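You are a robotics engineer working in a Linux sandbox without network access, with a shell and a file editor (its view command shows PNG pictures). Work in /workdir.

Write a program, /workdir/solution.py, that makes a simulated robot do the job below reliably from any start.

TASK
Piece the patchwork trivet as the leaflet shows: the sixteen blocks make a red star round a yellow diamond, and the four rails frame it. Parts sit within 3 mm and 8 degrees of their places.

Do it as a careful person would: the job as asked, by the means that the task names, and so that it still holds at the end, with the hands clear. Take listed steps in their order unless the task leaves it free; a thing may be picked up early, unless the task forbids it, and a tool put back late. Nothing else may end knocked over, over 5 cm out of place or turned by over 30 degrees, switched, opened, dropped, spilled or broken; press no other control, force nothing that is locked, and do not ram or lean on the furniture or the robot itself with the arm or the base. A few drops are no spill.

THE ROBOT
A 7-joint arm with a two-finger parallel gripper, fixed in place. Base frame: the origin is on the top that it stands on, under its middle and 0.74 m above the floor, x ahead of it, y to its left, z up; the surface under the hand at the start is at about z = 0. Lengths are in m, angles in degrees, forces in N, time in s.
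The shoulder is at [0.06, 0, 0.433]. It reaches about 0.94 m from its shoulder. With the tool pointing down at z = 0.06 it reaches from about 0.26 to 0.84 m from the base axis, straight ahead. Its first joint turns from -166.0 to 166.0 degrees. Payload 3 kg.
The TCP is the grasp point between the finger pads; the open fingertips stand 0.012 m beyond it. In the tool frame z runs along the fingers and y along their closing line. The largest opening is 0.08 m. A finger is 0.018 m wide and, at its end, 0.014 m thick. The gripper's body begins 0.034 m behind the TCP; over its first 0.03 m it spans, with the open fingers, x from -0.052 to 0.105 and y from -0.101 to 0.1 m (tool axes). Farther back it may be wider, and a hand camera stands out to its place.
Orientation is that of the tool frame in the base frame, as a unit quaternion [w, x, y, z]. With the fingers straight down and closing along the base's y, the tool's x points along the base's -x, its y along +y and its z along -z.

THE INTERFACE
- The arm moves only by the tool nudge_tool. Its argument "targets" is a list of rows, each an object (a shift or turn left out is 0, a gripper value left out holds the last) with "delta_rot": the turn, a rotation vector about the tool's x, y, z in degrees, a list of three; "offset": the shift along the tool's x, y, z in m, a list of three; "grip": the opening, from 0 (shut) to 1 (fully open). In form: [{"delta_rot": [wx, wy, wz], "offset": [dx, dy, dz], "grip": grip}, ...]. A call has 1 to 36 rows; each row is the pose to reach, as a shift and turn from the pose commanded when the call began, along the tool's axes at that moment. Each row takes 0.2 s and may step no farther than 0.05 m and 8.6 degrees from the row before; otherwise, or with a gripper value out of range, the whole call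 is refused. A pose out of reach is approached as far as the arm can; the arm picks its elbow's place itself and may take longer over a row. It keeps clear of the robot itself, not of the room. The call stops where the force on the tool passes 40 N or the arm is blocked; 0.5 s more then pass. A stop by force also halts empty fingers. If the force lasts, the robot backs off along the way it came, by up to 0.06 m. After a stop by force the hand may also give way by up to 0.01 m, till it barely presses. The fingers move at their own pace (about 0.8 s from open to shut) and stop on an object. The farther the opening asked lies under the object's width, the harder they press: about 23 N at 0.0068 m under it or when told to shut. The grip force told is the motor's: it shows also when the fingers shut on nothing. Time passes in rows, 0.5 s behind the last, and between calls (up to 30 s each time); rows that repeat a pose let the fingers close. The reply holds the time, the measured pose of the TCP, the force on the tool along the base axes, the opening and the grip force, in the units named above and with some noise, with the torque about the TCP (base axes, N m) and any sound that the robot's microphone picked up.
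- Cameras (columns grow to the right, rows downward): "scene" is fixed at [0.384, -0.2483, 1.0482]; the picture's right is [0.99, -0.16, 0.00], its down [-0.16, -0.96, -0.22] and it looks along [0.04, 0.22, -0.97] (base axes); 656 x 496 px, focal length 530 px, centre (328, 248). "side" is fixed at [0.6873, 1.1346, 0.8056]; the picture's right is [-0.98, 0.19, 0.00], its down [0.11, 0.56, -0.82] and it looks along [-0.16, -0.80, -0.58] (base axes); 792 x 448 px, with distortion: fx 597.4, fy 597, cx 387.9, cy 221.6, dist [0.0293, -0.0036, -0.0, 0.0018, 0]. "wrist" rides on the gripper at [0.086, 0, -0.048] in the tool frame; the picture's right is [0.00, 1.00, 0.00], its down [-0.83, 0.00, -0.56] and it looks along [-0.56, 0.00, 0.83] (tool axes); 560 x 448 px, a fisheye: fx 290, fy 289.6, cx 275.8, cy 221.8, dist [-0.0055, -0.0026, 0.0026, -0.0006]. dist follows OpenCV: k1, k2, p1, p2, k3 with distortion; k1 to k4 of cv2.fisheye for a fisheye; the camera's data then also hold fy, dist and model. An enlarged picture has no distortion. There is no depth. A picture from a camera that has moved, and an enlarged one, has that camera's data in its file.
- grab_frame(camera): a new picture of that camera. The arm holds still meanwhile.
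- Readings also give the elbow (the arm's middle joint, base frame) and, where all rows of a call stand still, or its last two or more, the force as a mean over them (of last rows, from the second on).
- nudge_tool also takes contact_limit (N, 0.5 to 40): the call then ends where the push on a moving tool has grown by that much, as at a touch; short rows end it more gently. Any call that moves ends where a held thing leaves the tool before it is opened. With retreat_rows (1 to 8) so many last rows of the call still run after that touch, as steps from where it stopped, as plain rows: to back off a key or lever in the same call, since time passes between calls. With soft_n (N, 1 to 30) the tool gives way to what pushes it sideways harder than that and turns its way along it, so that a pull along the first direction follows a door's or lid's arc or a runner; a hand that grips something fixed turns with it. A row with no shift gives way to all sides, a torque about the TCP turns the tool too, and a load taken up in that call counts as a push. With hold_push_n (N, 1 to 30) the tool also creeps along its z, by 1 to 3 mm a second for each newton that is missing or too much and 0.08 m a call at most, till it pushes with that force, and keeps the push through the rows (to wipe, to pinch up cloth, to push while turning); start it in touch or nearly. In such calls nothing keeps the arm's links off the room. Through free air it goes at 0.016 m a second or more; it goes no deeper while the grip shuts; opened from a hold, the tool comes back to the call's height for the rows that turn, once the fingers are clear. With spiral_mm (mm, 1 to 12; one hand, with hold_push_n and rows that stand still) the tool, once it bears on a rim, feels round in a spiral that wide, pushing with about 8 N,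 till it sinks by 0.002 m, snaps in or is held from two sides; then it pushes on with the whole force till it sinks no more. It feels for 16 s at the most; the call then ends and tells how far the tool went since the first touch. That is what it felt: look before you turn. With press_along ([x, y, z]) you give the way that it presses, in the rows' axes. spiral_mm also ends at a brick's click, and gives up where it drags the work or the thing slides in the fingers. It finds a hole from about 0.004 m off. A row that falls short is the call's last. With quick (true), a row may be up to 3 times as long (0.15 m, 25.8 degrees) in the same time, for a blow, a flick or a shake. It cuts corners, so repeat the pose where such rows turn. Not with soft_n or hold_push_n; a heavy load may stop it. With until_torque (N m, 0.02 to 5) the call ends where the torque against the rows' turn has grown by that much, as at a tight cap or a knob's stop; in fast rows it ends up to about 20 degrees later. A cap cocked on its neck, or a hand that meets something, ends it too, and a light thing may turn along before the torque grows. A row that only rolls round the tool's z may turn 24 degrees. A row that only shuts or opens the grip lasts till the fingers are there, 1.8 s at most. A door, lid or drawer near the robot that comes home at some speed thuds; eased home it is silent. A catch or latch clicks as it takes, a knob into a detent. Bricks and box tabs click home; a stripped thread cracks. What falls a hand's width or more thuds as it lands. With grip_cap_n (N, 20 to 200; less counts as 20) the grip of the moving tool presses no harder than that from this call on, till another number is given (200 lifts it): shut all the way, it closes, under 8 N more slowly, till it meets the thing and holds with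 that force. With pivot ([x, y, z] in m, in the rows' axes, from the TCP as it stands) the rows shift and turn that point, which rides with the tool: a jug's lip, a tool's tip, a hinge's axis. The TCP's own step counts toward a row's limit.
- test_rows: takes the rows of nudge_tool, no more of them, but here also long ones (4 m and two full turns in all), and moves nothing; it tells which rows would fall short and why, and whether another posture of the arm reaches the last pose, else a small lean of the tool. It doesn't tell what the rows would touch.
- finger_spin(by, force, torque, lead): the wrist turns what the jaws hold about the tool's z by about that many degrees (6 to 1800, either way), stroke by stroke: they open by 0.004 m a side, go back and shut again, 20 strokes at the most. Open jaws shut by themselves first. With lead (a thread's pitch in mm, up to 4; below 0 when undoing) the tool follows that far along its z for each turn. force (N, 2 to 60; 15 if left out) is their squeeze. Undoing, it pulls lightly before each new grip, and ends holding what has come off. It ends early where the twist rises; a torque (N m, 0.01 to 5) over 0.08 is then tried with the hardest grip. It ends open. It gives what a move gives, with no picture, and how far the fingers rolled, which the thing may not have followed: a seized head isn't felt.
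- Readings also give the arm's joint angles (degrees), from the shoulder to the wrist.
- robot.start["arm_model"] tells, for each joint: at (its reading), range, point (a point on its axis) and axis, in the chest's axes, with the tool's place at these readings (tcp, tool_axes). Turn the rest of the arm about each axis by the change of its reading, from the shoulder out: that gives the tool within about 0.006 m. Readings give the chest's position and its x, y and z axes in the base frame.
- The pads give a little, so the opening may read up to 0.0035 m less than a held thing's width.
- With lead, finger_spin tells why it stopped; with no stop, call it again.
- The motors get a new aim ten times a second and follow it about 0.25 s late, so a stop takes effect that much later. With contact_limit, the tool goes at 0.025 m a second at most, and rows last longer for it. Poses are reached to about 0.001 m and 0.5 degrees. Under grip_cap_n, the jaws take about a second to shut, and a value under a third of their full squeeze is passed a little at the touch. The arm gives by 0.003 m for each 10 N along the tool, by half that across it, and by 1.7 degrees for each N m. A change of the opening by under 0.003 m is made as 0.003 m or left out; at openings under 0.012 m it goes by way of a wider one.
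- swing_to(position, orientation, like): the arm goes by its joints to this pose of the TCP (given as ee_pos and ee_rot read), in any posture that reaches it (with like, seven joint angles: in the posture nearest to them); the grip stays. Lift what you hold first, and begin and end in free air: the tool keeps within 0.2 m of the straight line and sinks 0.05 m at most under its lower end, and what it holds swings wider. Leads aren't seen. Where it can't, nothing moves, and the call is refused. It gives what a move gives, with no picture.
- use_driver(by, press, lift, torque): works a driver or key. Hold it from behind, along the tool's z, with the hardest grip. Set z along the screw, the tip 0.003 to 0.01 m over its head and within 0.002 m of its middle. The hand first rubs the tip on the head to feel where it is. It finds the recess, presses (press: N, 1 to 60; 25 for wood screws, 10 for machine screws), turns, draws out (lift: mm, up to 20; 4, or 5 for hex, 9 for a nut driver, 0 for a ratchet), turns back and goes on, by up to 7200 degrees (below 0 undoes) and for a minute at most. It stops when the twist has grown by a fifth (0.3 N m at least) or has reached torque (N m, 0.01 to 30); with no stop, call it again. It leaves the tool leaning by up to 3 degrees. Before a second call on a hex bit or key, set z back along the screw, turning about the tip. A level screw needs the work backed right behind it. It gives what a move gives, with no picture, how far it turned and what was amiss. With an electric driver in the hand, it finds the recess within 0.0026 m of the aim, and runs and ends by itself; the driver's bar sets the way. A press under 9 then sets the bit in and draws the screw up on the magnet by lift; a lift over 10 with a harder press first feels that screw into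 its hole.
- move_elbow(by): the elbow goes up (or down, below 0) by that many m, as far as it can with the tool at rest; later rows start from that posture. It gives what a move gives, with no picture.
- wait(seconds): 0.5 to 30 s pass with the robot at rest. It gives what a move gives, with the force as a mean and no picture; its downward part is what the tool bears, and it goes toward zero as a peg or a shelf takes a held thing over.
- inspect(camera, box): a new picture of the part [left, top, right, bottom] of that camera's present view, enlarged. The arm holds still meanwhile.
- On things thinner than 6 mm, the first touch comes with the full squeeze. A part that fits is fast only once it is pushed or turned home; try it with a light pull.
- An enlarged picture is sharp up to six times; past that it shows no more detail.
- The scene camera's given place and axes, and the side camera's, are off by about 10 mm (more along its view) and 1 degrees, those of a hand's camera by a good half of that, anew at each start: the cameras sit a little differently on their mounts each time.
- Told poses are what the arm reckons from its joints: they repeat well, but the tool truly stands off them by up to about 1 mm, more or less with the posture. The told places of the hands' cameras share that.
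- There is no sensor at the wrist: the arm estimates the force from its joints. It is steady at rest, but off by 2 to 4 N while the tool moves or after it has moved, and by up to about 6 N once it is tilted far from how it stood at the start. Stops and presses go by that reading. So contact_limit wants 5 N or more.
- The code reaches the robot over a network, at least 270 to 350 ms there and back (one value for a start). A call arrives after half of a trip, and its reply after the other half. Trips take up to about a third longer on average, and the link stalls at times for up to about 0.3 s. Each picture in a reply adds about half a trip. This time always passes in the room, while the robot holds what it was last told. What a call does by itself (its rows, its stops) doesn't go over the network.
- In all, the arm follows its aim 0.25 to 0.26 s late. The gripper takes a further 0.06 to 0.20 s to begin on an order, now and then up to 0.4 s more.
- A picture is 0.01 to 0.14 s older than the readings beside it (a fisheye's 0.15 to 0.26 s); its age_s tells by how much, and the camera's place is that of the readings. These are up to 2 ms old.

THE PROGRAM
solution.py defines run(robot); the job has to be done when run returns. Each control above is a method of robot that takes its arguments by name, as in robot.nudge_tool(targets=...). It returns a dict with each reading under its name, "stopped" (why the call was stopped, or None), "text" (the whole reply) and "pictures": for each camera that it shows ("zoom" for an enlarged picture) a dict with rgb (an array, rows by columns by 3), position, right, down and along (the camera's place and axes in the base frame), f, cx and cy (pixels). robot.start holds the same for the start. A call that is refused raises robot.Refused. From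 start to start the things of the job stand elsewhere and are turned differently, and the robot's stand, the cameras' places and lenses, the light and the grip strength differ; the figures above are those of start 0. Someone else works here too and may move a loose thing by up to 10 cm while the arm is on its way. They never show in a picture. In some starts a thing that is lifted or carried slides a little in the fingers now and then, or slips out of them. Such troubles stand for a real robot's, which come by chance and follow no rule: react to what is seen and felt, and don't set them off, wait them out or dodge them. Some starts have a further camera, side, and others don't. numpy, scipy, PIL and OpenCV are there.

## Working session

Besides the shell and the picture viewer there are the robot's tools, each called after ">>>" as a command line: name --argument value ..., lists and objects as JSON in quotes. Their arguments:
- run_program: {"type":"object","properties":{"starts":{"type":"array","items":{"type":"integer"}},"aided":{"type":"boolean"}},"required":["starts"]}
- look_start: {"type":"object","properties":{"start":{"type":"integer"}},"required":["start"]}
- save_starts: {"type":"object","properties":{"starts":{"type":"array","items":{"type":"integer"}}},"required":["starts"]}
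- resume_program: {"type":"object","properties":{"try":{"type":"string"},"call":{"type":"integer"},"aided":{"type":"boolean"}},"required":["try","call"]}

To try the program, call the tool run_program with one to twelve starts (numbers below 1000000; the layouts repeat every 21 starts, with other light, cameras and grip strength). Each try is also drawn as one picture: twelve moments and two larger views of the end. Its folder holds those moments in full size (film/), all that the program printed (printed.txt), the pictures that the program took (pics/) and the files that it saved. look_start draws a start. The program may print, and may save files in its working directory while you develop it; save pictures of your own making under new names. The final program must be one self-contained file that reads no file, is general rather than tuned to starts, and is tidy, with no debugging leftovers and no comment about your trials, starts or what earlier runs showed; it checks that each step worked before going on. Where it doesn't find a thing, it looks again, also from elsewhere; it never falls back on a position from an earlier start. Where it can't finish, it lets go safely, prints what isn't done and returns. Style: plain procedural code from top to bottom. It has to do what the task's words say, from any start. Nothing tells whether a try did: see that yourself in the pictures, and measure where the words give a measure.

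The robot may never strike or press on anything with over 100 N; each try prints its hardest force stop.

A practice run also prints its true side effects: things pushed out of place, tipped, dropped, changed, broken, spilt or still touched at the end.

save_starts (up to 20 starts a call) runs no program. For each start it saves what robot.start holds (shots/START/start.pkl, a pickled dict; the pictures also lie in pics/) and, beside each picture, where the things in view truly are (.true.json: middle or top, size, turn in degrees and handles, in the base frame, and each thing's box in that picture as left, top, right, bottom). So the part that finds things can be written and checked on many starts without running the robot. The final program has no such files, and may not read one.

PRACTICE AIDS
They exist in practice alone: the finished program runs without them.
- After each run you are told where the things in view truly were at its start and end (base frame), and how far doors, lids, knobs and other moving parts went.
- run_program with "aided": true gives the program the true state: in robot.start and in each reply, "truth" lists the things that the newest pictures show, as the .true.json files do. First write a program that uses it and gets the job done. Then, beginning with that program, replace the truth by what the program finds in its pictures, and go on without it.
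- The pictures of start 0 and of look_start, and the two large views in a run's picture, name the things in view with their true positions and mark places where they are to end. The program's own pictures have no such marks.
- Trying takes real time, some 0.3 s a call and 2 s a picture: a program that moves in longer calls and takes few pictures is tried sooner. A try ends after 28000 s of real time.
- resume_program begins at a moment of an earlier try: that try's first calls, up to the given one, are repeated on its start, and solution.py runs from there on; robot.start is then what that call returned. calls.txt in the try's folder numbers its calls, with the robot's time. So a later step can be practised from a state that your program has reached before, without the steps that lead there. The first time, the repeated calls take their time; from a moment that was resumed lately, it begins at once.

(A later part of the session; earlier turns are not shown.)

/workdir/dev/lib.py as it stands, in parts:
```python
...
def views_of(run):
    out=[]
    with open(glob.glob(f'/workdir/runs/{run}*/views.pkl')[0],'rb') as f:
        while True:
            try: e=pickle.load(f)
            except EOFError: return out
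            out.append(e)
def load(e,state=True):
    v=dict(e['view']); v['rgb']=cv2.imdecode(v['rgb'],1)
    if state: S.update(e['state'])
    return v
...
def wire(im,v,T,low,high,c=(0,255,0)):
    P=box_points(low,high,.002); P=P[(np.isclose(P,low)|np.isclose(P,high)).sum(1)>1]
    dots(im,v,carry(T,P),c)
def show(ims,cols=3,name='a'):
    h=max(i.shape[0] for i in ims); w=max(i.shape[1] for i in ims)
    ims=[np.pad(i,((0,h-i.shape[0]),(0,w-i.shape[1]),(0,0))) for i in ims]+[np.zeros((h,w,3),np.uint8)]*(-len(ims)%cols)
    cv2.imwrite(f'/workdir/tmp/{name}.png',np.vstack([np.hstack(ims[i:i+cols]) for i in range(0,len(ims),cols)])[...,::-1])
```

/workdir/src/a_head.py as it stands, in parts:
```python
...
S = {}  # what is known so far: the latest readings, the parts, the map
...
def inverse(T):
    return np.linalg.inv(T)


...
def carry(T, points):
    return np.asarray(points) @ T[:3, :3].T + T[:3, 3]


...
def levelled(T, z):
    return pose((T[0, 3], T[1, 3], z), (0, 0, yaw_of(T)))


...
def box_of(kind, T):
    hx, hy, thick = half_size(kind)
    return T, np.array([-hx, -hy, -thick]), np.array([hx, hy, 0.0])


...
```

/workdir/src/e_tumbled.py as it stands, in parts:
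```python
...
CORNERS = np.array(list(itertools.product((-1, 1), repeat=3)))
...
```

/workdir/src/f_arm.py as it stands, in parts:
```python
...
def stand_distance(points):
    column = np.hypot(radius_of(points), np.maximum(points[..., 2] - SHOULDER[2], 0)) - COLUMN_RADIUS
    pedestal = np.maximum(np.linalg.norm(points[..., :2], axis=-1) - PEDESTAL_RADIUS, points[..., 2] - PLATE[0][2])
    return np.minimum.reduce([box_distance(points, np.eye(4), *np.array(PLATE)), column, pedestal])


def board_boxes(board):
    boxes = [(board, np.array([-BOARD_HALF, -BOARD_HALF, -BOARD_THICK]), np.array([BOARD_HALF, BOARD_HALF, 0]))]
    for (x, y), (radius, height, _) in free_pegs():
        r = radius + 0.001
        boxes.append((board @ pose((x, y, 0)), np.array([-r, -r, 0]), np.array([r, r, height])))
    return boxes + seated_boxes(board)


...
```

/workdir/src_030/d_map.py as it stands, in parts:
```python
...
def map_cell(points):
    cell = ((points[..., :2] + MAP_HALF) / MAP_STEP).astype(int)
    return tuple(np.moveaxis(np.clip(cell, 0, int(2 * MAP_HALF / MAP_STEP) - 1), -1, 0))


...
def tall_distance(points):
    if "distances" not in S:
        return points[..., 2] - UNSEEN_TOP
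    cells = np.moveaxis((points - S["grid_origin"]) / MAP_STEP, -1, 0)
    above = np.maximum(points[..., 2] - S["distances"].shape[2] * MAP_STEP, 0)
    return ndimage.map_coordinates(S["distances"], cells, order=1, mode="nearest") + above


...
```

>>> run_program --starts '[200,202,204,206,208,210,212,214]'

```text
start 200: the program ran to its end; ended at 2513 s after 1479 calls; force stops 2, the hardest at 40 N; side effects: none; picture: runs/032_start200/film.png
truly, at the start (base frame, m): trivet backboard middle [0.483, 0.061, 0.013], turned -137.0 degrees; cream quilt block middle [0.822, 0.278, 0.015], turned 135.0 degrees; red and cream quilt block middle [0.68, 0.405, 0.015], turned 85.0 degrees; red and cream quilt block middle [0.745, 0.353, 0.015], turned 109.0 degrees; cream quilt block middle [0.603, 0.217, 0.015], turned -132.0 degrees; red and cream quilt block middle [0.783, 0.182, 0.015], turned -32.0 degrees; blue and yellow quilt block middle [0.321, -0.067, 0.015], turned -42.0 degrees; blue and yellow quilt block middle [0.867, 0.222, 0.015], turned 50.0 degrees; red and cream quilt block middle [0.644, 0.268, 0.015], turned 113.0 degrees; red and cream quilt block middle [0.716, 0.224, 0.015], turned 42.0 degrees; blue and yellow quilt block middle [0.393, -0.098, 0.015], turned 143.0 degrees; blue and yellow quilt block middle [0.268, -0.014, 0.015], turned -42.0 degrees; red and cream quilt block middle [0.709, 0.111, 0.015], turned 136.0 degrees; cream quilt block middle [0.411, -0.171, 0.015], turned -52.0 degrees; red and cream quilt block middle [0.632, 0.148, 0.015], turned 17.0 degrees; red and cream quilt block middle [0.451, 0.454, 0.007], turned 15.0 degrees
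truly, at the end (base frame, m): trivet backboard middle [0.484, 0.062, 0.013], turned -137.0 degrees; cream quilt block middle [0.387, 0.065, 0.018], turned 133.0 degrees; red and cream quilt block middle [0.421, 0.096, 0.018], turned 43.0 degrees; red and cream quilt block middle [0.418, 0.031, 0.018], turned -138.0 degrees; cream quilt block middle [0.582, 0.059, 0.018], turned -137.0 degrees; red and cream quilt block middle [0.519, 0.126, 0.018], turned -47.0 degrees; blue and yellow quilt block middle [0.483, 0.03, 0.018], turned 44.0 degrees; blue and yellow quilt block middle [0.452, 0.063, 0.018], turned -46.0 degrees; red and cream quilt block middle [0.55, 0.092, 0.018], turned 43.0 degrees; red and cream quilt block middle [0.45, -0.002, 0.018], turned 134.0 degrees; blue and yellow quilt block middle [0.516, 0.061, 0.018], turned 134.0 degrees; blue and yellow quilt block middle [0.485, 0.094, 0.018], turned -137.0 degrees; red and cream quilt block middle [0.514, -0.004, 0.018], turned -48.0 degrees; cream quilt block middle [0.487, 0.159, 0.018], turned 43.0 degrees; red and cream quilt block middle [0.548, 0.027, 0.018], turned -136.0 degrees; red and cream quilt block middle [0.453, 0.128, 0.018], turned 134.0 degrees
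Trouble with a rail part: dropped on purpose
Trouble with a rail part: dropped on purpose
Trouble with a rail part: dropped on purpose
Trouble with a rail part: dropped on purpose
Trouble with a rail part: dropped on purpose
Trouble with a rail part: dropped on purpose
Trouble with a rail part: no such part can be reached
Trouble with a rail part: no such part can be reached
Trouble with a rail part: dropped on purpose
Trouble with a rail part: it slipped out of the fingers
Trouble with a rail part: dropped on purpose
Trouble with a rail part: it slipped out of the fingers
The trivet is pieced.

start 202: the program ran to its end; ended at 5046 s after 2594 calls; force stops 0; side effects: none; picture: runs/032_start202/film.png
truly, at the start (base frame, m): trivet backboard middle [0.496, 0.012, 0.013], turned -128.0 degrees; cream quilt block middle [0.764, 0.272, 0.015], turned 89.0 degrees; red and cream quilt block middle [0.411, 0.368, 0.007], turned 51.0 degrees; red and cream quilt block middle [0.72, 0.328, 0.015], turned 137.0 degrees; cream quilt block middle [0.577, 0.191, 0.015], turned 163.0 degrees; red and cream quilt block middle [0.755, 0.156, 0.015], turned 159.0 degrees; blue and yellow quilt block middle [0.296, -0.063, 0.015], turned -40.0 degrees; blue and yellow quilt block middle [0.829, 0.225, 0.015], turned 134.0 degrees; red and cream quilt block middle [0.656, 0.301, 0.015], turned 52.0 degrees; red and cream quilt block middle [0.716, 0.215, 0.015], turned 44.0 degrees; blue and yellow quilt block middle [0.351, -0.114, 0.015], turned 47.0 degrees; blue and yellow quilt block middle [0.242, -0.011, 0.015], turned -41.0 degrees; red and cream quilt block middle [0.712, 0.102, 0.015], turned 137.0 degrees; cream quilt block middle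 [0.405, -0.166, 0.015], turned 137.0 degrees; red and cream quilt block middle [0.622, 0.131, 0.015], turned 128.0 degrees; red and cream quilt block middle [0.55, 0.421, 0.007], turned 132.0 degrees
truly, at the end (base frame, m): trivet backboard middle [0.485, 0.043, 0.013], turned -127.0 degrees; cream quilt block middle [0.389, 0.029, 0.018], turned 53.0 degrees; red and cream quilt block middle [0.508, 0.112, 0.018], turned -38.0 degrees; red and cream quilt block middle [0.415, 0.066, 0.018], turned 53.0 degrees; cream quilt block middle [0.581, 0.057, 0.018], turned -128.0 degrees; red and cream quilt block middle [0.526, -0.018, 0.018], turned -37.0 degrees; blue and yellow quilt block middle [0.481, 0.075, 0.018], turned -127.0 degrees; blue and yellow quilt block middle [0.453, 0.038, 0.018], turned -37.0 degrees; red and cream quilt block middle [0.425, 0.001, 0.018], turned -126.0 degrees; red and cream quilt block middle [0.545, 0.084, 0.018], turned 52.0 degrees; blue and yellow quilt block middle [0.517, 0.048, 0.018], turned 142.0 degrees; blue and yellow quilt block middle [0.489, 0.01, 0.018], turned 53.0 degrees; red and cream quilt block middle [0.462, -0.027, 0.018], turned 143.0 degrees; cream quilt block middle [0.499, -0.054, 0.018], turned 143.0 degrees; red and cream quilt block middle [0.553, 0.02, 0.018], turned -127.0 degrees; red and cream quilt block middle [0.444, 0.102, 0.018], turned 143.0 degrees
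Trouble with a red part: it slipped out of the fingers
Trouble with a blue part: it slipped out of the fingers
Trouble with a rail part: dropped on purpose
Trouble with a rail part: dropped on purpose
Trouble with a rail part: dropped on purpose
Trouble with a rail part: dropped on purpose
Trouble with a rail part: dropped on purpose
Trouble with a rail part: dropped on purpose
Trouble with a rail part: dropped on purpose
Trouble with a rail part: no such part can be reached
Trouble with a rail part: no such part can be reached
Trouble with a rail part: no such part can be reached
Trouble with a rail part: no such part can be reached
Trouble with a rail part: no such part can be reached
Trouble with a rail part: no such part can be reached
Trouble with a rail part: no such part can be reached
Trouble with a rail part: no such part can be reached
Trouble with a rail part: no such part can be reached
Trouble with a rail part: no such part can be reached
Trouble with a rail part: no such part can be reached
Not done: no part at seats 18 (rail)

start 204: the program ran to its end; ended at 3870 s after 2174 calls; force stops 1, the hardest at 40 N; side effects: none; picture: runs/032_start204/film.png
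truly, at the start (base frame, m): trivet backboard middle [0.438, 0.014, 0.013], turned -135.0 degrees; cream quilt block middle [0.741, 0.249, 0.015], turned 134.0 degrees; red and cream quilt block middle [0.562, 0.416, 0.007], turned 5.0 degrees; red and cream quilt block middle [0.688, 0.302, 0.015], turned 135.0 degrees; cream quilt block middle [0.567, 0.182, 0.015], turned -132.0 degrees; red and cream quilt block middle [0.734, 0.136, 0.015], turned -44.0 degrees; blue and yellow quilt block middle [0.283, -0.089, 0.015], turned -46.0 degrees; blue and yellow quilt block middle [0.794, 0.196, 0.015], turned 133.0 degrees; red and cream quilt block middle [0.628, 0.242, 0.015], turned 46.0 degrees; red and cream quilt block middle [0.681, 0.189, 0.015], turned 42.0 degrees; blue and yellow quilt block middle [0.333, -0.145, 0.015], turned 41.0 degrees; blue and yellow quilt block middle [0.234, -0.033, 0.015], turned -46.0 degrees; red and cream quilt block middle [0.644, 0.029, 0.014], turned 119.0 degrees; cream quilt block middle [0.405, -0.205, 0.015], turned 64.0 degrees; red and cream quilt block middle [0.578, 0.095, 0.014], turned 30.0 degrees; red and cream quilt block middle [0.448, 0.243, 0.012], turned 152.0 degrees
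truly, at the end (base frame, m): trivet backboard middle [0.437, 0.014, 0.013], turned -135.0 degrees; cream quilt block middle [0.339, 0.014, 0.018], turned 135.0 degrees; red and cream quilt block middle [0.372, 0.047, 0.018], turned 46.0 degrees; red and cream quilt block middle [0.405, 0.079, 0.018], turned 135.0 degrees; cream quilt block middle [0.535, 0.014, 0.018], turned -135.0 degrees; red and cream quilt block middle [0.372, -0.018, 0.018], turned -136.0 degrees; blue and yellow quilt block middle [0.437, 0.047, 0.018], turned -135.0 degrees; blue and yellow quilt block middle [0.437, -0.018, 0.018], turned 46.0 degrees; red and cream quilt block middle [0.469, -0.051, 0.018], turned -45.0 degrees; red and cream quilt block middle [0.503, 0.046, 0.018], turned 44.0 degrees; blue and yellow quilt block middle [0.469, 0.014, 0.018], turned 135.0 degrees; blue and yellow quilt block middle [0.405, 0.014, 0.018], turned -45.0 degrees; red and cream quilt block middle [0.405, -0.051, 0.018], turned 135.0 degrees; cream quilt block middle [0.437, -0.084, 0.018], turned 45.0 degrees; red and cream quilt block middle [0.502, -0.019, 0.018], turned -135.0 degrees; red and cream quilt block middle [0.47, 0.079, 0.018], turned -45.0 degrees
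Trouble with a red part: it slipped out of the fingers
Trouble with a blue part: it slipped out of the fingers
Trouble with a rail part: dropped on purpose
Trouble with a rail part: it slipped out of the fingers
Trouble with a rail part: dropped on purpose
Trouble with a rail part: dropped on purpose
Trouble with a rail part: it slipped out of the fingers
Trouble with a rail part: dropped on purpose
Trouble with a rail part: dropped on purpose
Trouble with a rail part: dropped on purpose
Trouble with a rail part: dropped on purpose
Trouble with a rail part: no such part can be reached
Trouble with a rail part: no such part can be reached
Trouble with a rail part: no such part can be reached
Trouble with a rail part: no such part can be reached
Trouble with a rail part: no such part can be reached
Trouble with a rail part: no such part can be reached
Trouble with a rail part: no such part can be reached
Trouble with a rail part: no such part can be reached
Trouble with a rail part: no such part can be reached
Trouble with a rail part: no such part can be reached
Trouble with a rail part: no such part can be reached
Trouble with a rail part: no such part can be reached
Not done: no part at seats 18 (rail)

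start 206: the program ran to its end; ended at 12863 s after 6719 calls; force stops 0; side effects: none; picture: runs/032_start206/film.png
truly, at the start (base frame, m): trivet backboard middle [0.475, 0.027, 0.013], turned -131.0 degrees; cream quilt block middle [0.742, 0.267, 0.015], turned 123.0 degrees; red and cream quilt block middle [0.543, 0.267, 0.015], turned -139.0 degrees; red and cream quilt block middle [0.692, 0.309, 0.015], turned -133.0 degrees; cream quilt block middle [0.584, 0.195, 0.015], turned -134.0 degrees; red and cream quilt block middle [0.748, 0.143, 0.015], turned -46.0 degrees; blue and yellow quilt block middle [0.311, -0.055, 0.015], turned -41.0 degrees; blue and yellow quilt block middle [0.813, 0.23, 0.015], turned -110.0 degrees; red and cream quilt block middle [0.646, 0.253, 0.015], turned 43.0 degrees; red and cream quilt block middle [0.697, 0.198, 0.015], turned 40.0 degrees; blue and yellow quilt block middle [0.365, -0.107, 0.015], turned 46.0 degrees; blue and yellow quilt block middle [0.257, -0.003, 0.015], turned -42.0 degrees; red and cream quilt block middle [0.686, 0.085, 0.015], turned 134.0 degrees; cream quilt block middle [0.419, -0.16, 0.015], turned 136.0 degrees; red and cream quilt block middle [0.635, 0.14, 0.015], turned -139.0 degrees; red and cream quilt block middle [0.559, 0.511, 0.007], turned 111.0 degrees
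truly, at the end (base frame, m): trivet backboard middle [0.467, 0.031, 0.013], turned -131.0 degrees; cream quilt block middle [0.369, 0.024, 0.018], turned 139.0 degrees; red and cream quilt block middle [0.529, 0.068, 0.018], turned 50.0 degrees; red and cream quilt block middle [0.429, 0.093, 0.018], turned 140.0 degrees; cream quilt block middle [0.473, -0.066, 0.018], turned -134.0 degrees; red and cream quilt block middle [0.404, -0.006, 0.018], turned -130.0 degrees; blue and yellow quilt block middle [0.469, -0.002, 0.018], turned 49.0 degrees; blue and yellow quilt block middle [0.434, 0.028, 0.018], turned -40.0 degrees; red and cream quilt block middle [0.494, 0.098, 0.018], turned -42.0 degrees; red and cream quilt block middle [0.439, -0.036, 0.018], turned 138.0 degrees; blue and yellow quilt block middle [0.498, 0.033, 0.018], turned 140.0 degrees; blue and yellow quilt block middle [0.464, 0.063, 0.018], turned -130.0 degrees; red and cream quilt block middle [0.504, -0.032, 0.018], turned -40.0 degrees; cream quilt block middle [0.564, 0.038, 0.018], turned -130.0 degrees; red and cream quilt block middle [0.533, 0.003, 0.018], turned -130.0 degrees; red and cream quilt block middle [0.4, 0.058, 0.018], turned 51.0 degrees
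Trouble with a rail part: dropped on purpose
Trouble with a rail part: dropped on purpose
Trouble with a rail part: a loose part lies in the way
Trouble with a rail part: a loose part lies in the way
Trouble with a rail part: a loose part lies in the way
Trouble with a rail part: a loose part lies in the way
Trouble with a rail part: dropped on purpose
Trouble with a rail part: a loose part lies in the way
Not done: no part at seats 17 (rail), 18 (rail), 19 (rail), 20 (rail)

start 208: the program ran to its end; ended at 12264 s after 6512 calls; force stops 0; side effects: none; picture: runs/032_start208/film.png
truly, at the start (base frame, m): trivet backboard middle [0.394, -0.056, 0.013], turned 41.0 degrees; cream quilt block middle [0.67, 0.178, 0.015], turned 134.0 degrees; red and cream quilt block middle [0.512, 0.403, 0.007], turned 4.0 degrees; red and cream quilt block middle [0.632, 0.247, 0.015], turned -108.0 degrees; cream quilt block middle [0.497, 0.111, 0.015], turned -132.0 degrees; red and cream quilt block middle [0.686, 0.059, 0.015], turned -121.0 degrees; blue and yellow quilt block middle [0.217, -0.189, 0.015], turned -128.0 degrees; blue and yellow quilt block middle [0.723, 0.125, 0.015], turned 133.0 degrees; red and cream quilt block middle [0.582, 0.192, 0.015], turned 173.0 degrees; red and cream quilt block middle [0.609, 0.09, 0.015], turned 48.0 degrees; blue and yellow quilt block middle [0.265, -0.226, 0.015], turned 45.0 degrees; blue and yellow quilt block middle [0.189, -0.11, 0.015], turned -35.0 degrees; red and cream quilt block middle [0.603, 0.005, 0.015], turned 136.0 degrees; cream quilt block middle [0.318, -0.279, 0.015], turned 135.0 degrees; red and cream quilt block middle [0.55, 0.058, 0.015], turned -137.0 degrees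; red and cream quilt block middle [0.409, 0.352, 0.007], turned 32.0 degrees
truly, at the end (base frame, m): trivet backboard middle [0.387, -0.026, 0.013], turned 45.0 degrees; cream quilt block middle [0.289, -0.026, 0.018], turned -44.0 degrees; red and cream quilt block middle [0.355, 0.039, 0.018], turned 134.0 degrees; red and cream quilt block middle [0.322, 0.007, 0.018], turned 45.0 degrees; cream quilt block middle [0.485, -0.027, 0.018], turned -136.0 degrees; red and cream quilt block middle [0.42, 0.039, 0.018], turned -45.0 degrees; blue and yellow quilt block middle [0.354, -0.026, 0.018], turned -45.0 degrees; blue and yellow quilt block middle [0.387, 0.006, 0.018], turned -136.0 degrees; red and cream quilt block middle [0.354, -0.092, 0.018], turned 134.0 degrees; red and cream quilt block middle [0.453, 0.006, 0.018], turned 44.0 degrees; blue and yellow quilt block middle [0.42, -0.026, 0.018], turned 136.0 degrees; blue and yellow quilt block middle [0.387, -0.059, 0.018], turned 45.0 degrees; red and cream quilt block middle [0.419, -0.092, 0.018], turned -46.0 degrees; cream quilt block middle [0.387, -0.124, 0.018], turned 135.0 degrees; red and cream quilt block middle [0.452, -0.059, 0.018], turned -135.0 degrees; red and cream quilt block middle [0.322, -0.059, 0.018], turned -135.0 degrees
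Trouble with a rail part: dropped on purpose
Trouble with a rail part: dropped on purpose
Trouble with a rail part: a loose part lies in the way
Trouble with a rail part: a loose part lies in the way
Trouble with a rail part: a loose part lies in the way
Trouble with a rail part: a loose part lies in the way
Trouble with a rail part: dropped on purpose
Trouble with a rail part: the hand has no room at the seat
Trouble with a rail part: the hand has no room at the seat
Trouble with a rail part: the hand has no room at the seat
Trouble with a rail part: the hand has no room at the seat
Trouble with a rail part: the hand has no room at the seat
Trouble with a rail part: the hand has no room at the seat
Trouble with a rail part: the hand has no room at the seat
Trouble with a rail part: the hand has no room at the seat
Trouble with a rail part: the hand has no room at the seat
Trouble with a rail part: the hand has no room at the seat
Trouble with a rail part: the hand has no room at the seat
Trouble with a rail part: the hand has no room at the seat
Trouble with a rail part: dropped on purpose
Trouble with a rail part: dropped on purpose
Not done: no part at seats 17 (rail), 18 (rail), 19 (rail), 20 (rail)

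start 210: the program ran to its end; ended at 7037 s after 3878 calls; force stops 1, the hardest at 40 N; side effects: none; picture: runs/032_start210/film.png
truly, at the start (base frame, m): trivet backboard middle [0.421, 0.043, 0.013], turned 52.0 degrees; cream quilt block middle [0.741, 0.249, 0.015], turned 134.0 degrees; red and cream quilt block middle [0.431, 0.301, 0.007], turned -129.0 degrees; red and cream quilt block middle [0.688, 0.302, 0.015], turned 135.0 degrees; cream quilt block middle [0.567, 0.182, 0.015], turned -132.0 degrees; red and cream quilt block middle [0.734, 0.136, 0.015], turned -44.0 degrees; blue and yellow quilt block middle [0.283, -0.102, 0.015], turned -42.0 degrees; blue and yellow quilt block middle [0.794, 0.196, 0.015], turned 133.0 degrees; red and cream quilt block middle [0.628, 0.242, 0.015], turned 46.0 degrees; red and cream quilt block middle [0.681, 0.189, 0.015], turned 42.0 degrees; blue and yellow quilt block middle [0.336, -0.155, 0.015], turned 45.0 degrees; blue and yellow quilt block middle [0.23, -0.049, 0.015], turned -43.0 degrees; red and cream quilt block middle [0.684, 0.048, 0.015], turned -76.0 degrees; cream quilt block middle [0.437, -0.196, 0.013], turned -41.0 degrees; red and cream quilt block middle [0.612, -0.018, 0.007], turned -19.0 degrees; red and cream quilt block middle [0.487, 0.389, 0.007], turned 9.0 degrees
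truly, at the end (base frame, m): trivet backboard middle [0.421, 0.043, 0.013], turned 52.0 degrees; cream quilt block middle [0.324, 0.031, 0.018], turned -38.0 degrees; red and cream quilt block middle [0.489, 0.019, 0.018], turned -126.0 degrees; red and cream quilt block middle [0.353, 0.067, 0.018], turned 52.0 degrees; cream quilt block middle [0.518, 0.055, 0.018], turned -128.0 degrees; red and cream quilt block middle [0.361, 0.003, 0.018], turned -129.0 degrees; blue and yellow quilt block middle [0.389, 0.039, 0.018], turned -38.0 degrees; blue and yellow quilt block middle [0.417, 0.075, 0.018], turned -129.0 degrees; red and cream quilt block middle [0.461, -0.018, 0.018], turned -38.0 degrees; red and cream quilt block middle [0.481, 0.083, 0.018], turned 52.0 degrees; blue and yellow quilt block middle [0.425, 0.011, 0.018], turned 52.0 degrees; blue and yellow quilt block middle [0.453, 0.047, 0.018], turned 142.0 degrees; red and cream quilt block middle [0.445, 0.111, 0.018], turned -38.0 degrees; cream quilt block middle [0.434, -0.054, 0.018], turned -38.0 degrees; red and cream quilt block middle [0.397, -0.026, 0.018], turned 141.0 degrees; red and cream quilt block middle [0.381, 0.103, 0.018], turned 142.0 degrees
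Trouble with a rail part: dropped on purpose
Trouble with a rail part: dropped on purpose
Trouble with a rail part: dropped on purpose
Trouble with a rail part: dropped on purpose
Trouble with a rail part: dropped on purpose
Trouble with a rail part: dropped on purpose
Trouble with a rail part: dropped on purpose
Not done: no part at seats 19 (rail), 20 (rail)

start 212: the program ran to its end; ended at 1498 s after 914 calls; force stops 0; side effects: none; picture: runs/032_start212/film.png
truly, at the start (base frame, m): trivet backboard middle [0.396, -0.026, 0.013], turned -137.0 degrees; cream quilt block middle [0.735, 0.211, 0.015], turned 77.0 degrees; red and cream quilt block middle [0.358, 0.271, 0.007], turned -139.0 degrees; red and cream quilt block middle [0.663, 0.27, 0.015], turned 165.0 degrees; cream quilt block middle [0.508, 0.132, 0.015], turned 101.0 degrees; red and cream quilt block middle [0.681, 0.056, 0.015], turned -93.0 degrees; blue and yellow quilt block middle [0.225, -0.128, 0.015], turned 126.0 degrees; blue and yellow quilt block middle [0.776, 0.152, 0.015], turned 148.0 degrees; red and cream quilt block middle [0.608, 0.219, 0.015], turned 176.0 degrees; red and cream quilt block middle [0.645, 0.154, 0.015], turned 42.0 degrees; blue and yellow quilt block middle [0.289, -0.181, 0.015], turned 46.0 degrees; blue and yellow quilt block middle [0.181, -0.077, 0.015], turned -42.0 degrees; red and cream quilt block middle [0.619, 0.006, 0.015], turned 124.0 degrees; cream quilt block middle [0.37, -0.236, 0.015], turned -99.0 degrees; red and cream quilt block middle [0.576, 0.09, 0.015], turned 121.0 degrees; red and cream quilt block middle [0.461, 0.307, 0.007], turned -77.0 degrees
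truly, at the end (base frame, m): trivet backboard middle [0.396, -0.026, 0.013], turned -137.0 degrees; cream quilt block middle [0.4, 0.071, 0.018], turned -46.0 degrees; red and cream quilt block middle [0.425, -0.092, 0.018], turned -47.0 degrees; red and cream quilt block middle [0.332, 0.009, 0.018], turned 43.0 degrees; cream quilt block middle [0.493, -0.03, 0.018], turned 133.0 degrees; red and cream quilt block middle [0.462, 0.004, 0.018], turned 43.0 degrees; blue and yellow quilt block middle [0.363, -0.025, 0.018], turned -47.0 degrees; blue and yellow quilt block middle [0.396, 0.006, 0.018], turned -137.0 degrees; red and cream quilt block middle [0.329, -0.057, 0.018], turned -136.0 degrees; red and cream quilt block middle [0.431, 0.037, 0.018], turned -47.0 degrees; blue and yellow quilt block middle [0.428, -0.028, 0.018], turned 133.0 degrees; blue and yellow quilt block middle [0.395, -0.059, 0.018], turned 43.0 degrees; red and cream quilt block middle [0.36, -0.09, 0.018], turned 133.0 degrees; cream quilt block middle [0.391, -0.124, 0.018], turned -137.0 degrees; red and cream quilt block middle [0.459, -0.062, 0.018], turned -137.0 degrees; red and cream quilt block middle [0.367, 0.04, 0.018], turned 132.0 degrees
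Trouble with a rail part: it slipped out of the fingers
Trouble with a rail part: dropped on purpose
Trouble with a rail part: it slipped out of the fingers
Trouble with a rail part: dropped on purpose
Trouble with a rail part: dropped on purpose
Trouble with a rail part: dropped on purpose
Trouble with a rail part: dropped on purpose
Trouble with a rail part: dropped on purpose
Trouble with a rail part: dropped on purpose
The trivet is pieced.

start 214: the program ran to its end; ended at 2836 s after 1587 calls; force stops 4, the hardest at 42 N; side effects: none; picture: runs/032_start214/film.png
truly, at the start (base frame, m): trivet backboard middle [0.536, 0.048, 0.013], turned -132.0 degrees; cream quilt block middle [0.811, 0.32, 0.015], turned 134.0 degrees; red and cream quilt block middle [0.644, 0.398, 0.015], turned -137.0 degrees; red and cream quilt block middle [0.752, 0.39, 0.015], turned 43.0 degrees; cream quilt block middle [0.6, 0.224, 0.015], turned -176.0 degrees; red and cream quilt block middle [0.787, 0.193, 0.015], turned 76.0 degrees; blue and yellow quilt block middle [0.34, -0.028, 0.015], turned -40.0 degrees; blue and yellow quilt block middle [0.872, 0.226, 0.015], turned -131.0 degrees; red and cream quilt block middle [0.698, 0.313, 0.015], turned 46.0 degrees; red and cream quilt block middle [0.751, 0.26, 0.015], turned 42.0 degrees; blue and yellow quilt block middle [0.394, -0.08, 0.015], turned 47.0 degrees; blue and yellow quilt block middle [0.297, 0.048, 0.015], turned -126.0 degrees; red and cream quilt block middle [0.739, 0.129, 0.015], turned -167.0 degrees; cream quilt block middle [0.449, -0.131, 0.015], turned 137.0 degrees; red and cream quilt block middle [0.691, 0.2, 0.015], turned -137.0 degrees; red and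 cream quilt block middle [0.705, 0.426, 0.015], turned -47.0 degrees
truly, at the end (base frame, m): trivet backboard middle [0.513, 0.077, 0.013], turned -129.0 degrees; cream quilt block middle [0.416, 0.067, 0.018], turned 141.0 degrees; red and cream quilt block middle [0.452, 0.038, 0.018], turned -130.0 degrees; red and cream quilt block middle [0.445, 0.103, 0.018], turned 51.0 degrees; cream quilt block middle [0.524, -0.02, 0.018], turned 141.0 degrees; red and cream quilt block middle [0.553, 0.016, 0.018], turned -38.0 degrees; blue and yellow quilt block middle [0.517, 0.045, 0.018], turned 51.0 degrees; blue and yellow quilt block middle [0.481, 0.074, 0.018], turned -39.0 degrees; red and cream quilt block middle [0.539, 0.146, 0.018], turned -39.0 degrees; red and cream quilt block middle [0.488, 0.009, 0.018], turned 141.0 degrees; blue and yellow quilt block middle [0.546, 0.081, 0.018], turned 141.0 degrees; blue and yellow quilt block middle [0.509, 0.11, 0.018], turned -129.0 degrees; red and cream quilt block middle [0.575, 0.116, 0.018], turned 51.0 degrees; cream quilt block middle [0.611, 0.087, 0.018], turned 140.0 degrees; red and cream quilt block middle [0.582, 0.052, 0.018], turned -129.0 degrees; red and cream quilt block middle [0.474, 0.138, 0.018], turned 141.0 degrees
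Trouble with a rail part: dropped on purpose
Trouble with a rail part: dropped on purpose
Trouble with a rail part: dropped on purpose
Trouble with a rail part: dropped on purpose
Trouble with a rail part: dropped on purpose
Trouble with a rail part: dropped on purpose
Trouble with a rail part: it slipped out of the fingers
Trouble with a rail part: it slipped out of the fingers
Trouble with a rail part: it slipped out of the fingers
Trouble with a rail part: dropped on purpose
Trouble with a rail part: dropped on purpose
The trivet is pieced.
```

```bash
cd /workdir; cat dev/ends.py; python dev/ends.py 032_start200 032_start202 032_start204 032_start206 032_start208 032_start210 032_start212 032_start214; for s in 206; do awk '/= 16 rail/{p=1} p' runs/032_start$s/out.txt | grep -v 'board_is_there\|find_board_again\|touch_down\|search_near rai\|search_near (' | cut -c1-190 | head -60; done
```

```text
exec(open('/workdir/dev/lib.py').read())
# the last look at the trivet of each run
import os
ims=[]
for d in sorted(sum((glob.glob(f'/workdir/runs/{r}*') for r in sys.argv[1:]),[])):
    V=views_of(os.path.basename(d)+'/../'+os.path.basename(d)) if 0 else None
    V=[]
    with open(d+'/views.pkl','rb') as f:
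        while True:
            try: V.append(pickle.load(f))
            except EOFError: break
    e=[e for e in V if e['by']=='view_from_above'][-1]
    v=load(e)
    im,_=plan_view(v,raised(S['board'],0.012),0.135,0.00075)
    im=np.ascontiguousarray(im[::-1]); cv2.putText(im,os.path.basename(d),(4,14),0,0.5,(255,255,255),1)
    ims.append(im)
show(ims,4)
```

View /workdir/tmp/a.png

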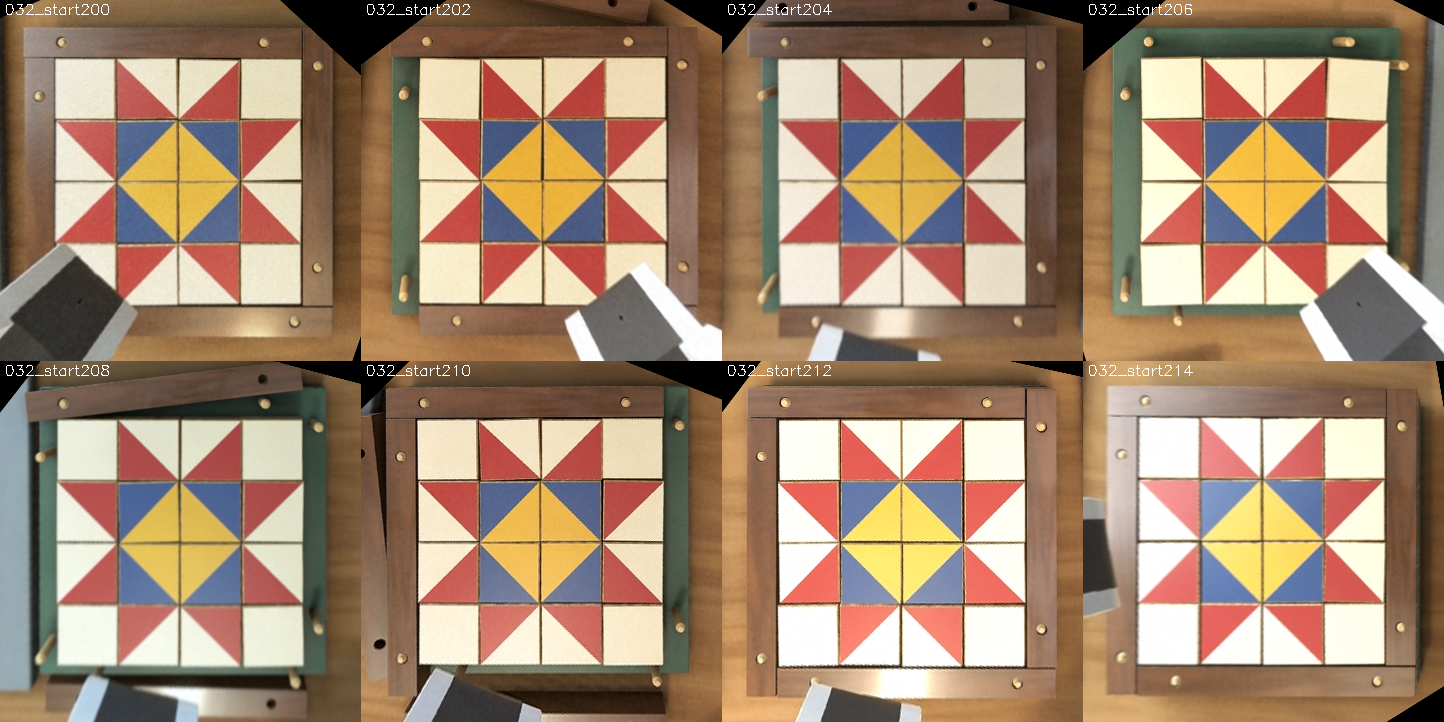

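```bash
cd /workdir && cat > dev/rl.sh <<'EOF'
#!/bin/bash
# rl.sh RUN_startK from lines
awk '/fill =.* rail/{p=1} p' runs/$1/out.txt | grep -v 'board_is_there\|find_board_again\|touch_down\|search_near (\|press_home -> *$\|measure_grip (\|try_to_fill\|sink_sway\|recover\|look_at_part' | cut -d'|' -f2- | cut -c1-${4:-170} | tail -n +${2:-1} | head -${3:-50}
EOF
chmod +x dev/rl.sh; dev/rl.sh 032_start206 1 60
```

```text
(no output)
```

```bash
cd /workdir && grep -n '=====' runs/032_start206/out.txt | tail -13 | cut -c1-80 | head -3; sed -i 's|/fill =.\* rail/|/=====.*rail/|' dev/rl.sh; dev/rl.sh 032_start206 1 60
```

```text
217: 736|  728 fill ('=========', 15, 'cream')
233: 771|  774 fill ('=========', 16, 'rail')
318: 974|  976 fill ('=========', 17, 'rail')
  774 fill ('=========', 16, 'rail')
  774 make_room [np.float64(inf), np.float64(0.8), np.float64(1.1), np.float64(0.9)]
  774 slide_board (array([-14.7,   2.8,   0. ]), '(459.8 152.5 27.1 y-64.3 t0.0)')
  798 make_room -> (466.8 30.2 11.1 y-129.1 t0.0)
  798 pick ('rail', '(293.8 -128.5 23.2 y-43.8 t0.0)')
  816 grip_gently -> (True, 0.0213)
  816 close_on -> (True, '(294.9 -129.3 22.4 y-44.0 t0.0)')
  818 pick -> (True, 0.0213, '(347.7 -158.3 65.3 y-43.7 t0.2)', '(-0.0 -0.0 4.6 r[ 0. -0. -0.])')
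  818 mode 0.95
  820 measure_grip -> (True, 'v84', '(-0.8 -0.2 5.1 r[0.  0.5 0.2])')
  824 MISS (377.9 -65.1 25.5 y-38.9 t0.2) (378.6 -65.1 26.9 y-39.0 t0.3) [0.3, 0.2, -1.1]
  824 DROP (378.6 -65.1 26.9 y-39.0 t0.3) (129.5 -9.1 10.7 y90.3 t0.2)
  844 fallen_rail -> (380.9 -58.7 18.6 y139.8 t2.2)
  844 search_near -> ('v87', ['rail(383.1 -59.0 22.0 y-39.9 t0.0)'])
  851 pick ('rail', '(383.1 -59.0 22.0 y-39.9 t0.0)')
  866 grip_gently -> (True, 0.0209)
  866 close_on -> (True, '(382.1 -58.2 19.4 y-40.0 t0.0)')
  868 pick -> (True, 0.0209, '(382.0 -58.2 78.1 y-39.8 t0.3)', '(0.1 0.0 5.1 r[-0. -0. -0.])')
  868 mode 0.01
  874 DROP (555.0 -25.9 66.2 y-130.8 t0.1) (-10.0 103.6 49.9 y-0.9 t0.1)
  889 fallen_rail -> (566.8 -35.3 25.1 y40.5 t3.6)
  889 search_near -> ('v93', [])
  897 move_out ('rail', '(566.8 -35.3 25.1 y40.5 t3.6)')
  897 plan_drag ('rail', '(566.8 -35.3 25.1 y40.5 t3.6)')
  897 plan_drag -> None
  897 drag_out -> False
  910 fallen_rail -> (566.8 -36.1 26.9 y40.3 t2.9)
  910 search_near -> ('v98', [])
  920 move_out ('rail', '(566.8 -36.1 26.9 y40.3 t2.9)')
  920 plan_drag ('rail', '(566.8 -36.1 26.9 y40.3 t2.9)')
  920 plan_drag -> None
  920 drag_out -> False
  932 fallen_rail -> (567.6 -35.3 26.3 y40.6 t4.3)
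  932 search_near -> ('v103', [])
  942 move_out ('rail', '(567.6 -35.3 26.3 y40.6 t4.3)')
  942 plan_drag ('rail', '(567.6 -35.3 26.3 y40.6 t4.3)')
  942 plan_drag -> None
  942 drag_out -> False
  954 fallen_rail -> (569.2 -34.0 23.6 y40.1 t5.9)
  954 search_near -> ('v108', [])
  964 move_out ('rail', '(569.2 -34.0 23.6 y40.1 t5.9)')
  964 plan_drag ('rail', '(569.2 -34.0 23.6 y40.1 t5.9)')
  964 plan_drag -> None
  964 drag_out -> False
  976 fallen_rail -> (567.1 -35.2 25.3 y40.4 t4.1)
  976 search_near -> ('v113', [])
  976 fill ('=========', 17, 'rail')
  985 move_out ('rail', '(567.1 -35.2 25.3 y40.4 t4.1)')
  985 plan_drag ('rail', '(567.1 -35.2 25.3 y40.4 t4.1)')
  985 plan_drag -> None
  985 drag_out -> False
  985 pick ('rail', '(187.5 -238.3 23.6 y-44.2 t0.0)')
  995 posture differs [-62.  30.   1. 160.   2. -10. -19.] [-61.  30.  -5. 160. -14. -10.  -7.]
 1008 grip_gently -> (True, 0.0213)
 1008 close_on -> (True, '(186.2 -240.3 22.0 y-43.9 t0.0)')
 1011 pick -> (True, 0.0213, '(214.2 -293.5 65.6 y136.2 t0.5)', '(0.1 -0.0 5.0 r[  -0.   -0. -180.])')
 1011 mode 0.03
 1018 DROP (526.7 112.4 66.0 y137.4 t0.2) (-97.9 -6.9 49.9 y87.3 t0.2)
 1033 fallen_rail -> (512.5 96.6 45.0 y140.0 t1.4)
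 1033 search_near -> ('v119', [])
```

```bash
cd /workdir && cat > dev/t70.py <<'EOF'
exec(open('/workdir/dev/lib.py').read())
# plan view of the map round the board with the loose parts, next to the last picture of a fallen part
ims=[]
for a in sys.argv[1:]:
    run,n=a.split(':'); n=int(n)
    S.update(pickle.load(open(glob.glob(f'/workdir/runs/{run}*/Send.pkl')[0],'rb')))
    V=views_of(run); v=load(V[n]); 
    if n!=-1: S['parts']=V[n+1]['state']['parts']
    im=v['rgb'].copy()
    for p in S['parts']: wire(im,v,*box_of(p['kind'],p['at']))
    im=cv2.resize(im,(420,int(420*im.shape[0]/im.shape[1])))[:420]
    t=np.linspace(-.35,.35,420); x,y=np.meshgrid(t,-t); P=carry(levelled(S['board'],0),np.stack([x,y,0*x],-1))
    m=np.zeros((420,420,3),np.uint8); h=S['heights'][map_cell(P)]; m[...,1]=np.clip(h/0.02,0,1)*90
    for z,c in((0.01,110),(0.05,170),(0.1,255)): m[tall_distance(P+(0,0,z))<0]=(c,0,0)
    m[stand_distance(P+(0,0,.08))<0]=(0,0,200)
    for b,c in [(b,(0,200,0)) for b in board_boxes(S['board'])]+[(box_of(p['kind'],p['at']),(255,255,0)) for p in S['parts']]:
        q=carry(inverse(S['board'])@b[0],np.where(CORNERS>0,b[2],b[1]))[:,:2]*(1,-1)*600+210
        cv2.polylines(m,[cv2.convexHull(q.astype(np.int32))],True,c)
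    cv2.putText(m,a,(4,14),0,0.5,(255,255,255),1)
    ims+=[im,m]
show(ims,4)
EOF
for s in 202 204 208 210; do echo == $s; dev/rl.sh 032_start$s 1 2000 | grep -B7 -A3 -m1 'plan_drag -> None'; done; python dev/t70.py 032_start206:103 032_start202:-1 032_start204:-1 032_start208:-1 032_start210:-1 032_start206:-1
```

```text
== 202
 4414 pick -> (True, 0.0214, '(255.9 -272.0 65.3 y-43.7 t0.3)', '(-19.8 0.0 4.8 r[ 0. -0. -0.])')
 4414 mode 0.58
 4422 DROP (581.0 -21.0 99.8 y-168.7 t0.3) (-20.1 130.6 83.4 y-41.9 t0.3)
 4437 fallen_rail -> (612.2 -31.6 14.4 y42.0 t0.3)
 4437 search_near -> ('v321', ['rail(612.1 -33.0 14.0 y-138.4 t0.0)'])
 4437 move_out ('rail', '(612.1 -33.0 14.0 y-138.4 t0.0)')
 4437 plan_drag ('rail', '(612.1 -33.0 14.0 y-138.4 t0.0)')
 4437 plan_drag -> None
 4437 drag_out -> False
 4437 fetch raised RuntimeError('no such part can be reached')
 4445 search_everywhere rail
== 204
 3237 measure_grip -> (True, 'v277', '(1.1 0.1 5.1 r[ 0.  -0.6  0. ])')
 3248 lower_onto_seat -> (True, '(371.5 -64.1 40.4 y-45.1 t0.2)', '(-0.6 -0.1 9.5 y-180.0 t0.7)')
 3258 let_go -> (np.True_, 'v278')
 3265 check_trivet -> ('v280', [1, 1, 1, 1, 1, 1, 1, 1, 1, 1, 1, 1, 1, 1, 1, 1, 1, 0, 1, 1])
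 3265 fill ('=========', 17, 'rail')
 3265 move_out ('rail', '(542.3 -62.2 14.0 y-134.7 t0.0)')
 3265 plan_drag ('rail', '(542.3 -62.2 14.0 y-134.7 t0.0)')
 3265 plan_drag -> None
 3265 drag_out -> False
 3265 fetch raised RuntimeError('no such part can be reached')
 3270 search_everywhere rail
== 208
  918 pick -> (True, 0.0214, '(272.2 -323.6 80.6 y-87.7 t0.1)', '(-40.0 0.0 5.5 r[ 0. -0.  0.])')
  918 mode 0.06
  925 DROP (441.7 -150.4 66.8 y-138.9 t0.2) (-12.1 103.0 49.6 y-0.1 t0.2)
  942 fallen_rail -> (477.2 -129.4 32.9 y46.2 t3.1)
  942 search_near -> ('v93', [])
  953 move_out ('rail', '(477.2 -129.4 32.9 y46.2 t3.1)')
  953 plan_drag ('rail', '(477.2 -129.4 32.9 y46.2 t3.1)')
  953 plan_drag -> None
  953 drag_out -> False
  968 fallen_rail -> (477.7 -129.9 33.0 y45.7 t4.2)
  968 search_near -> ('v98', [])
== 210
```

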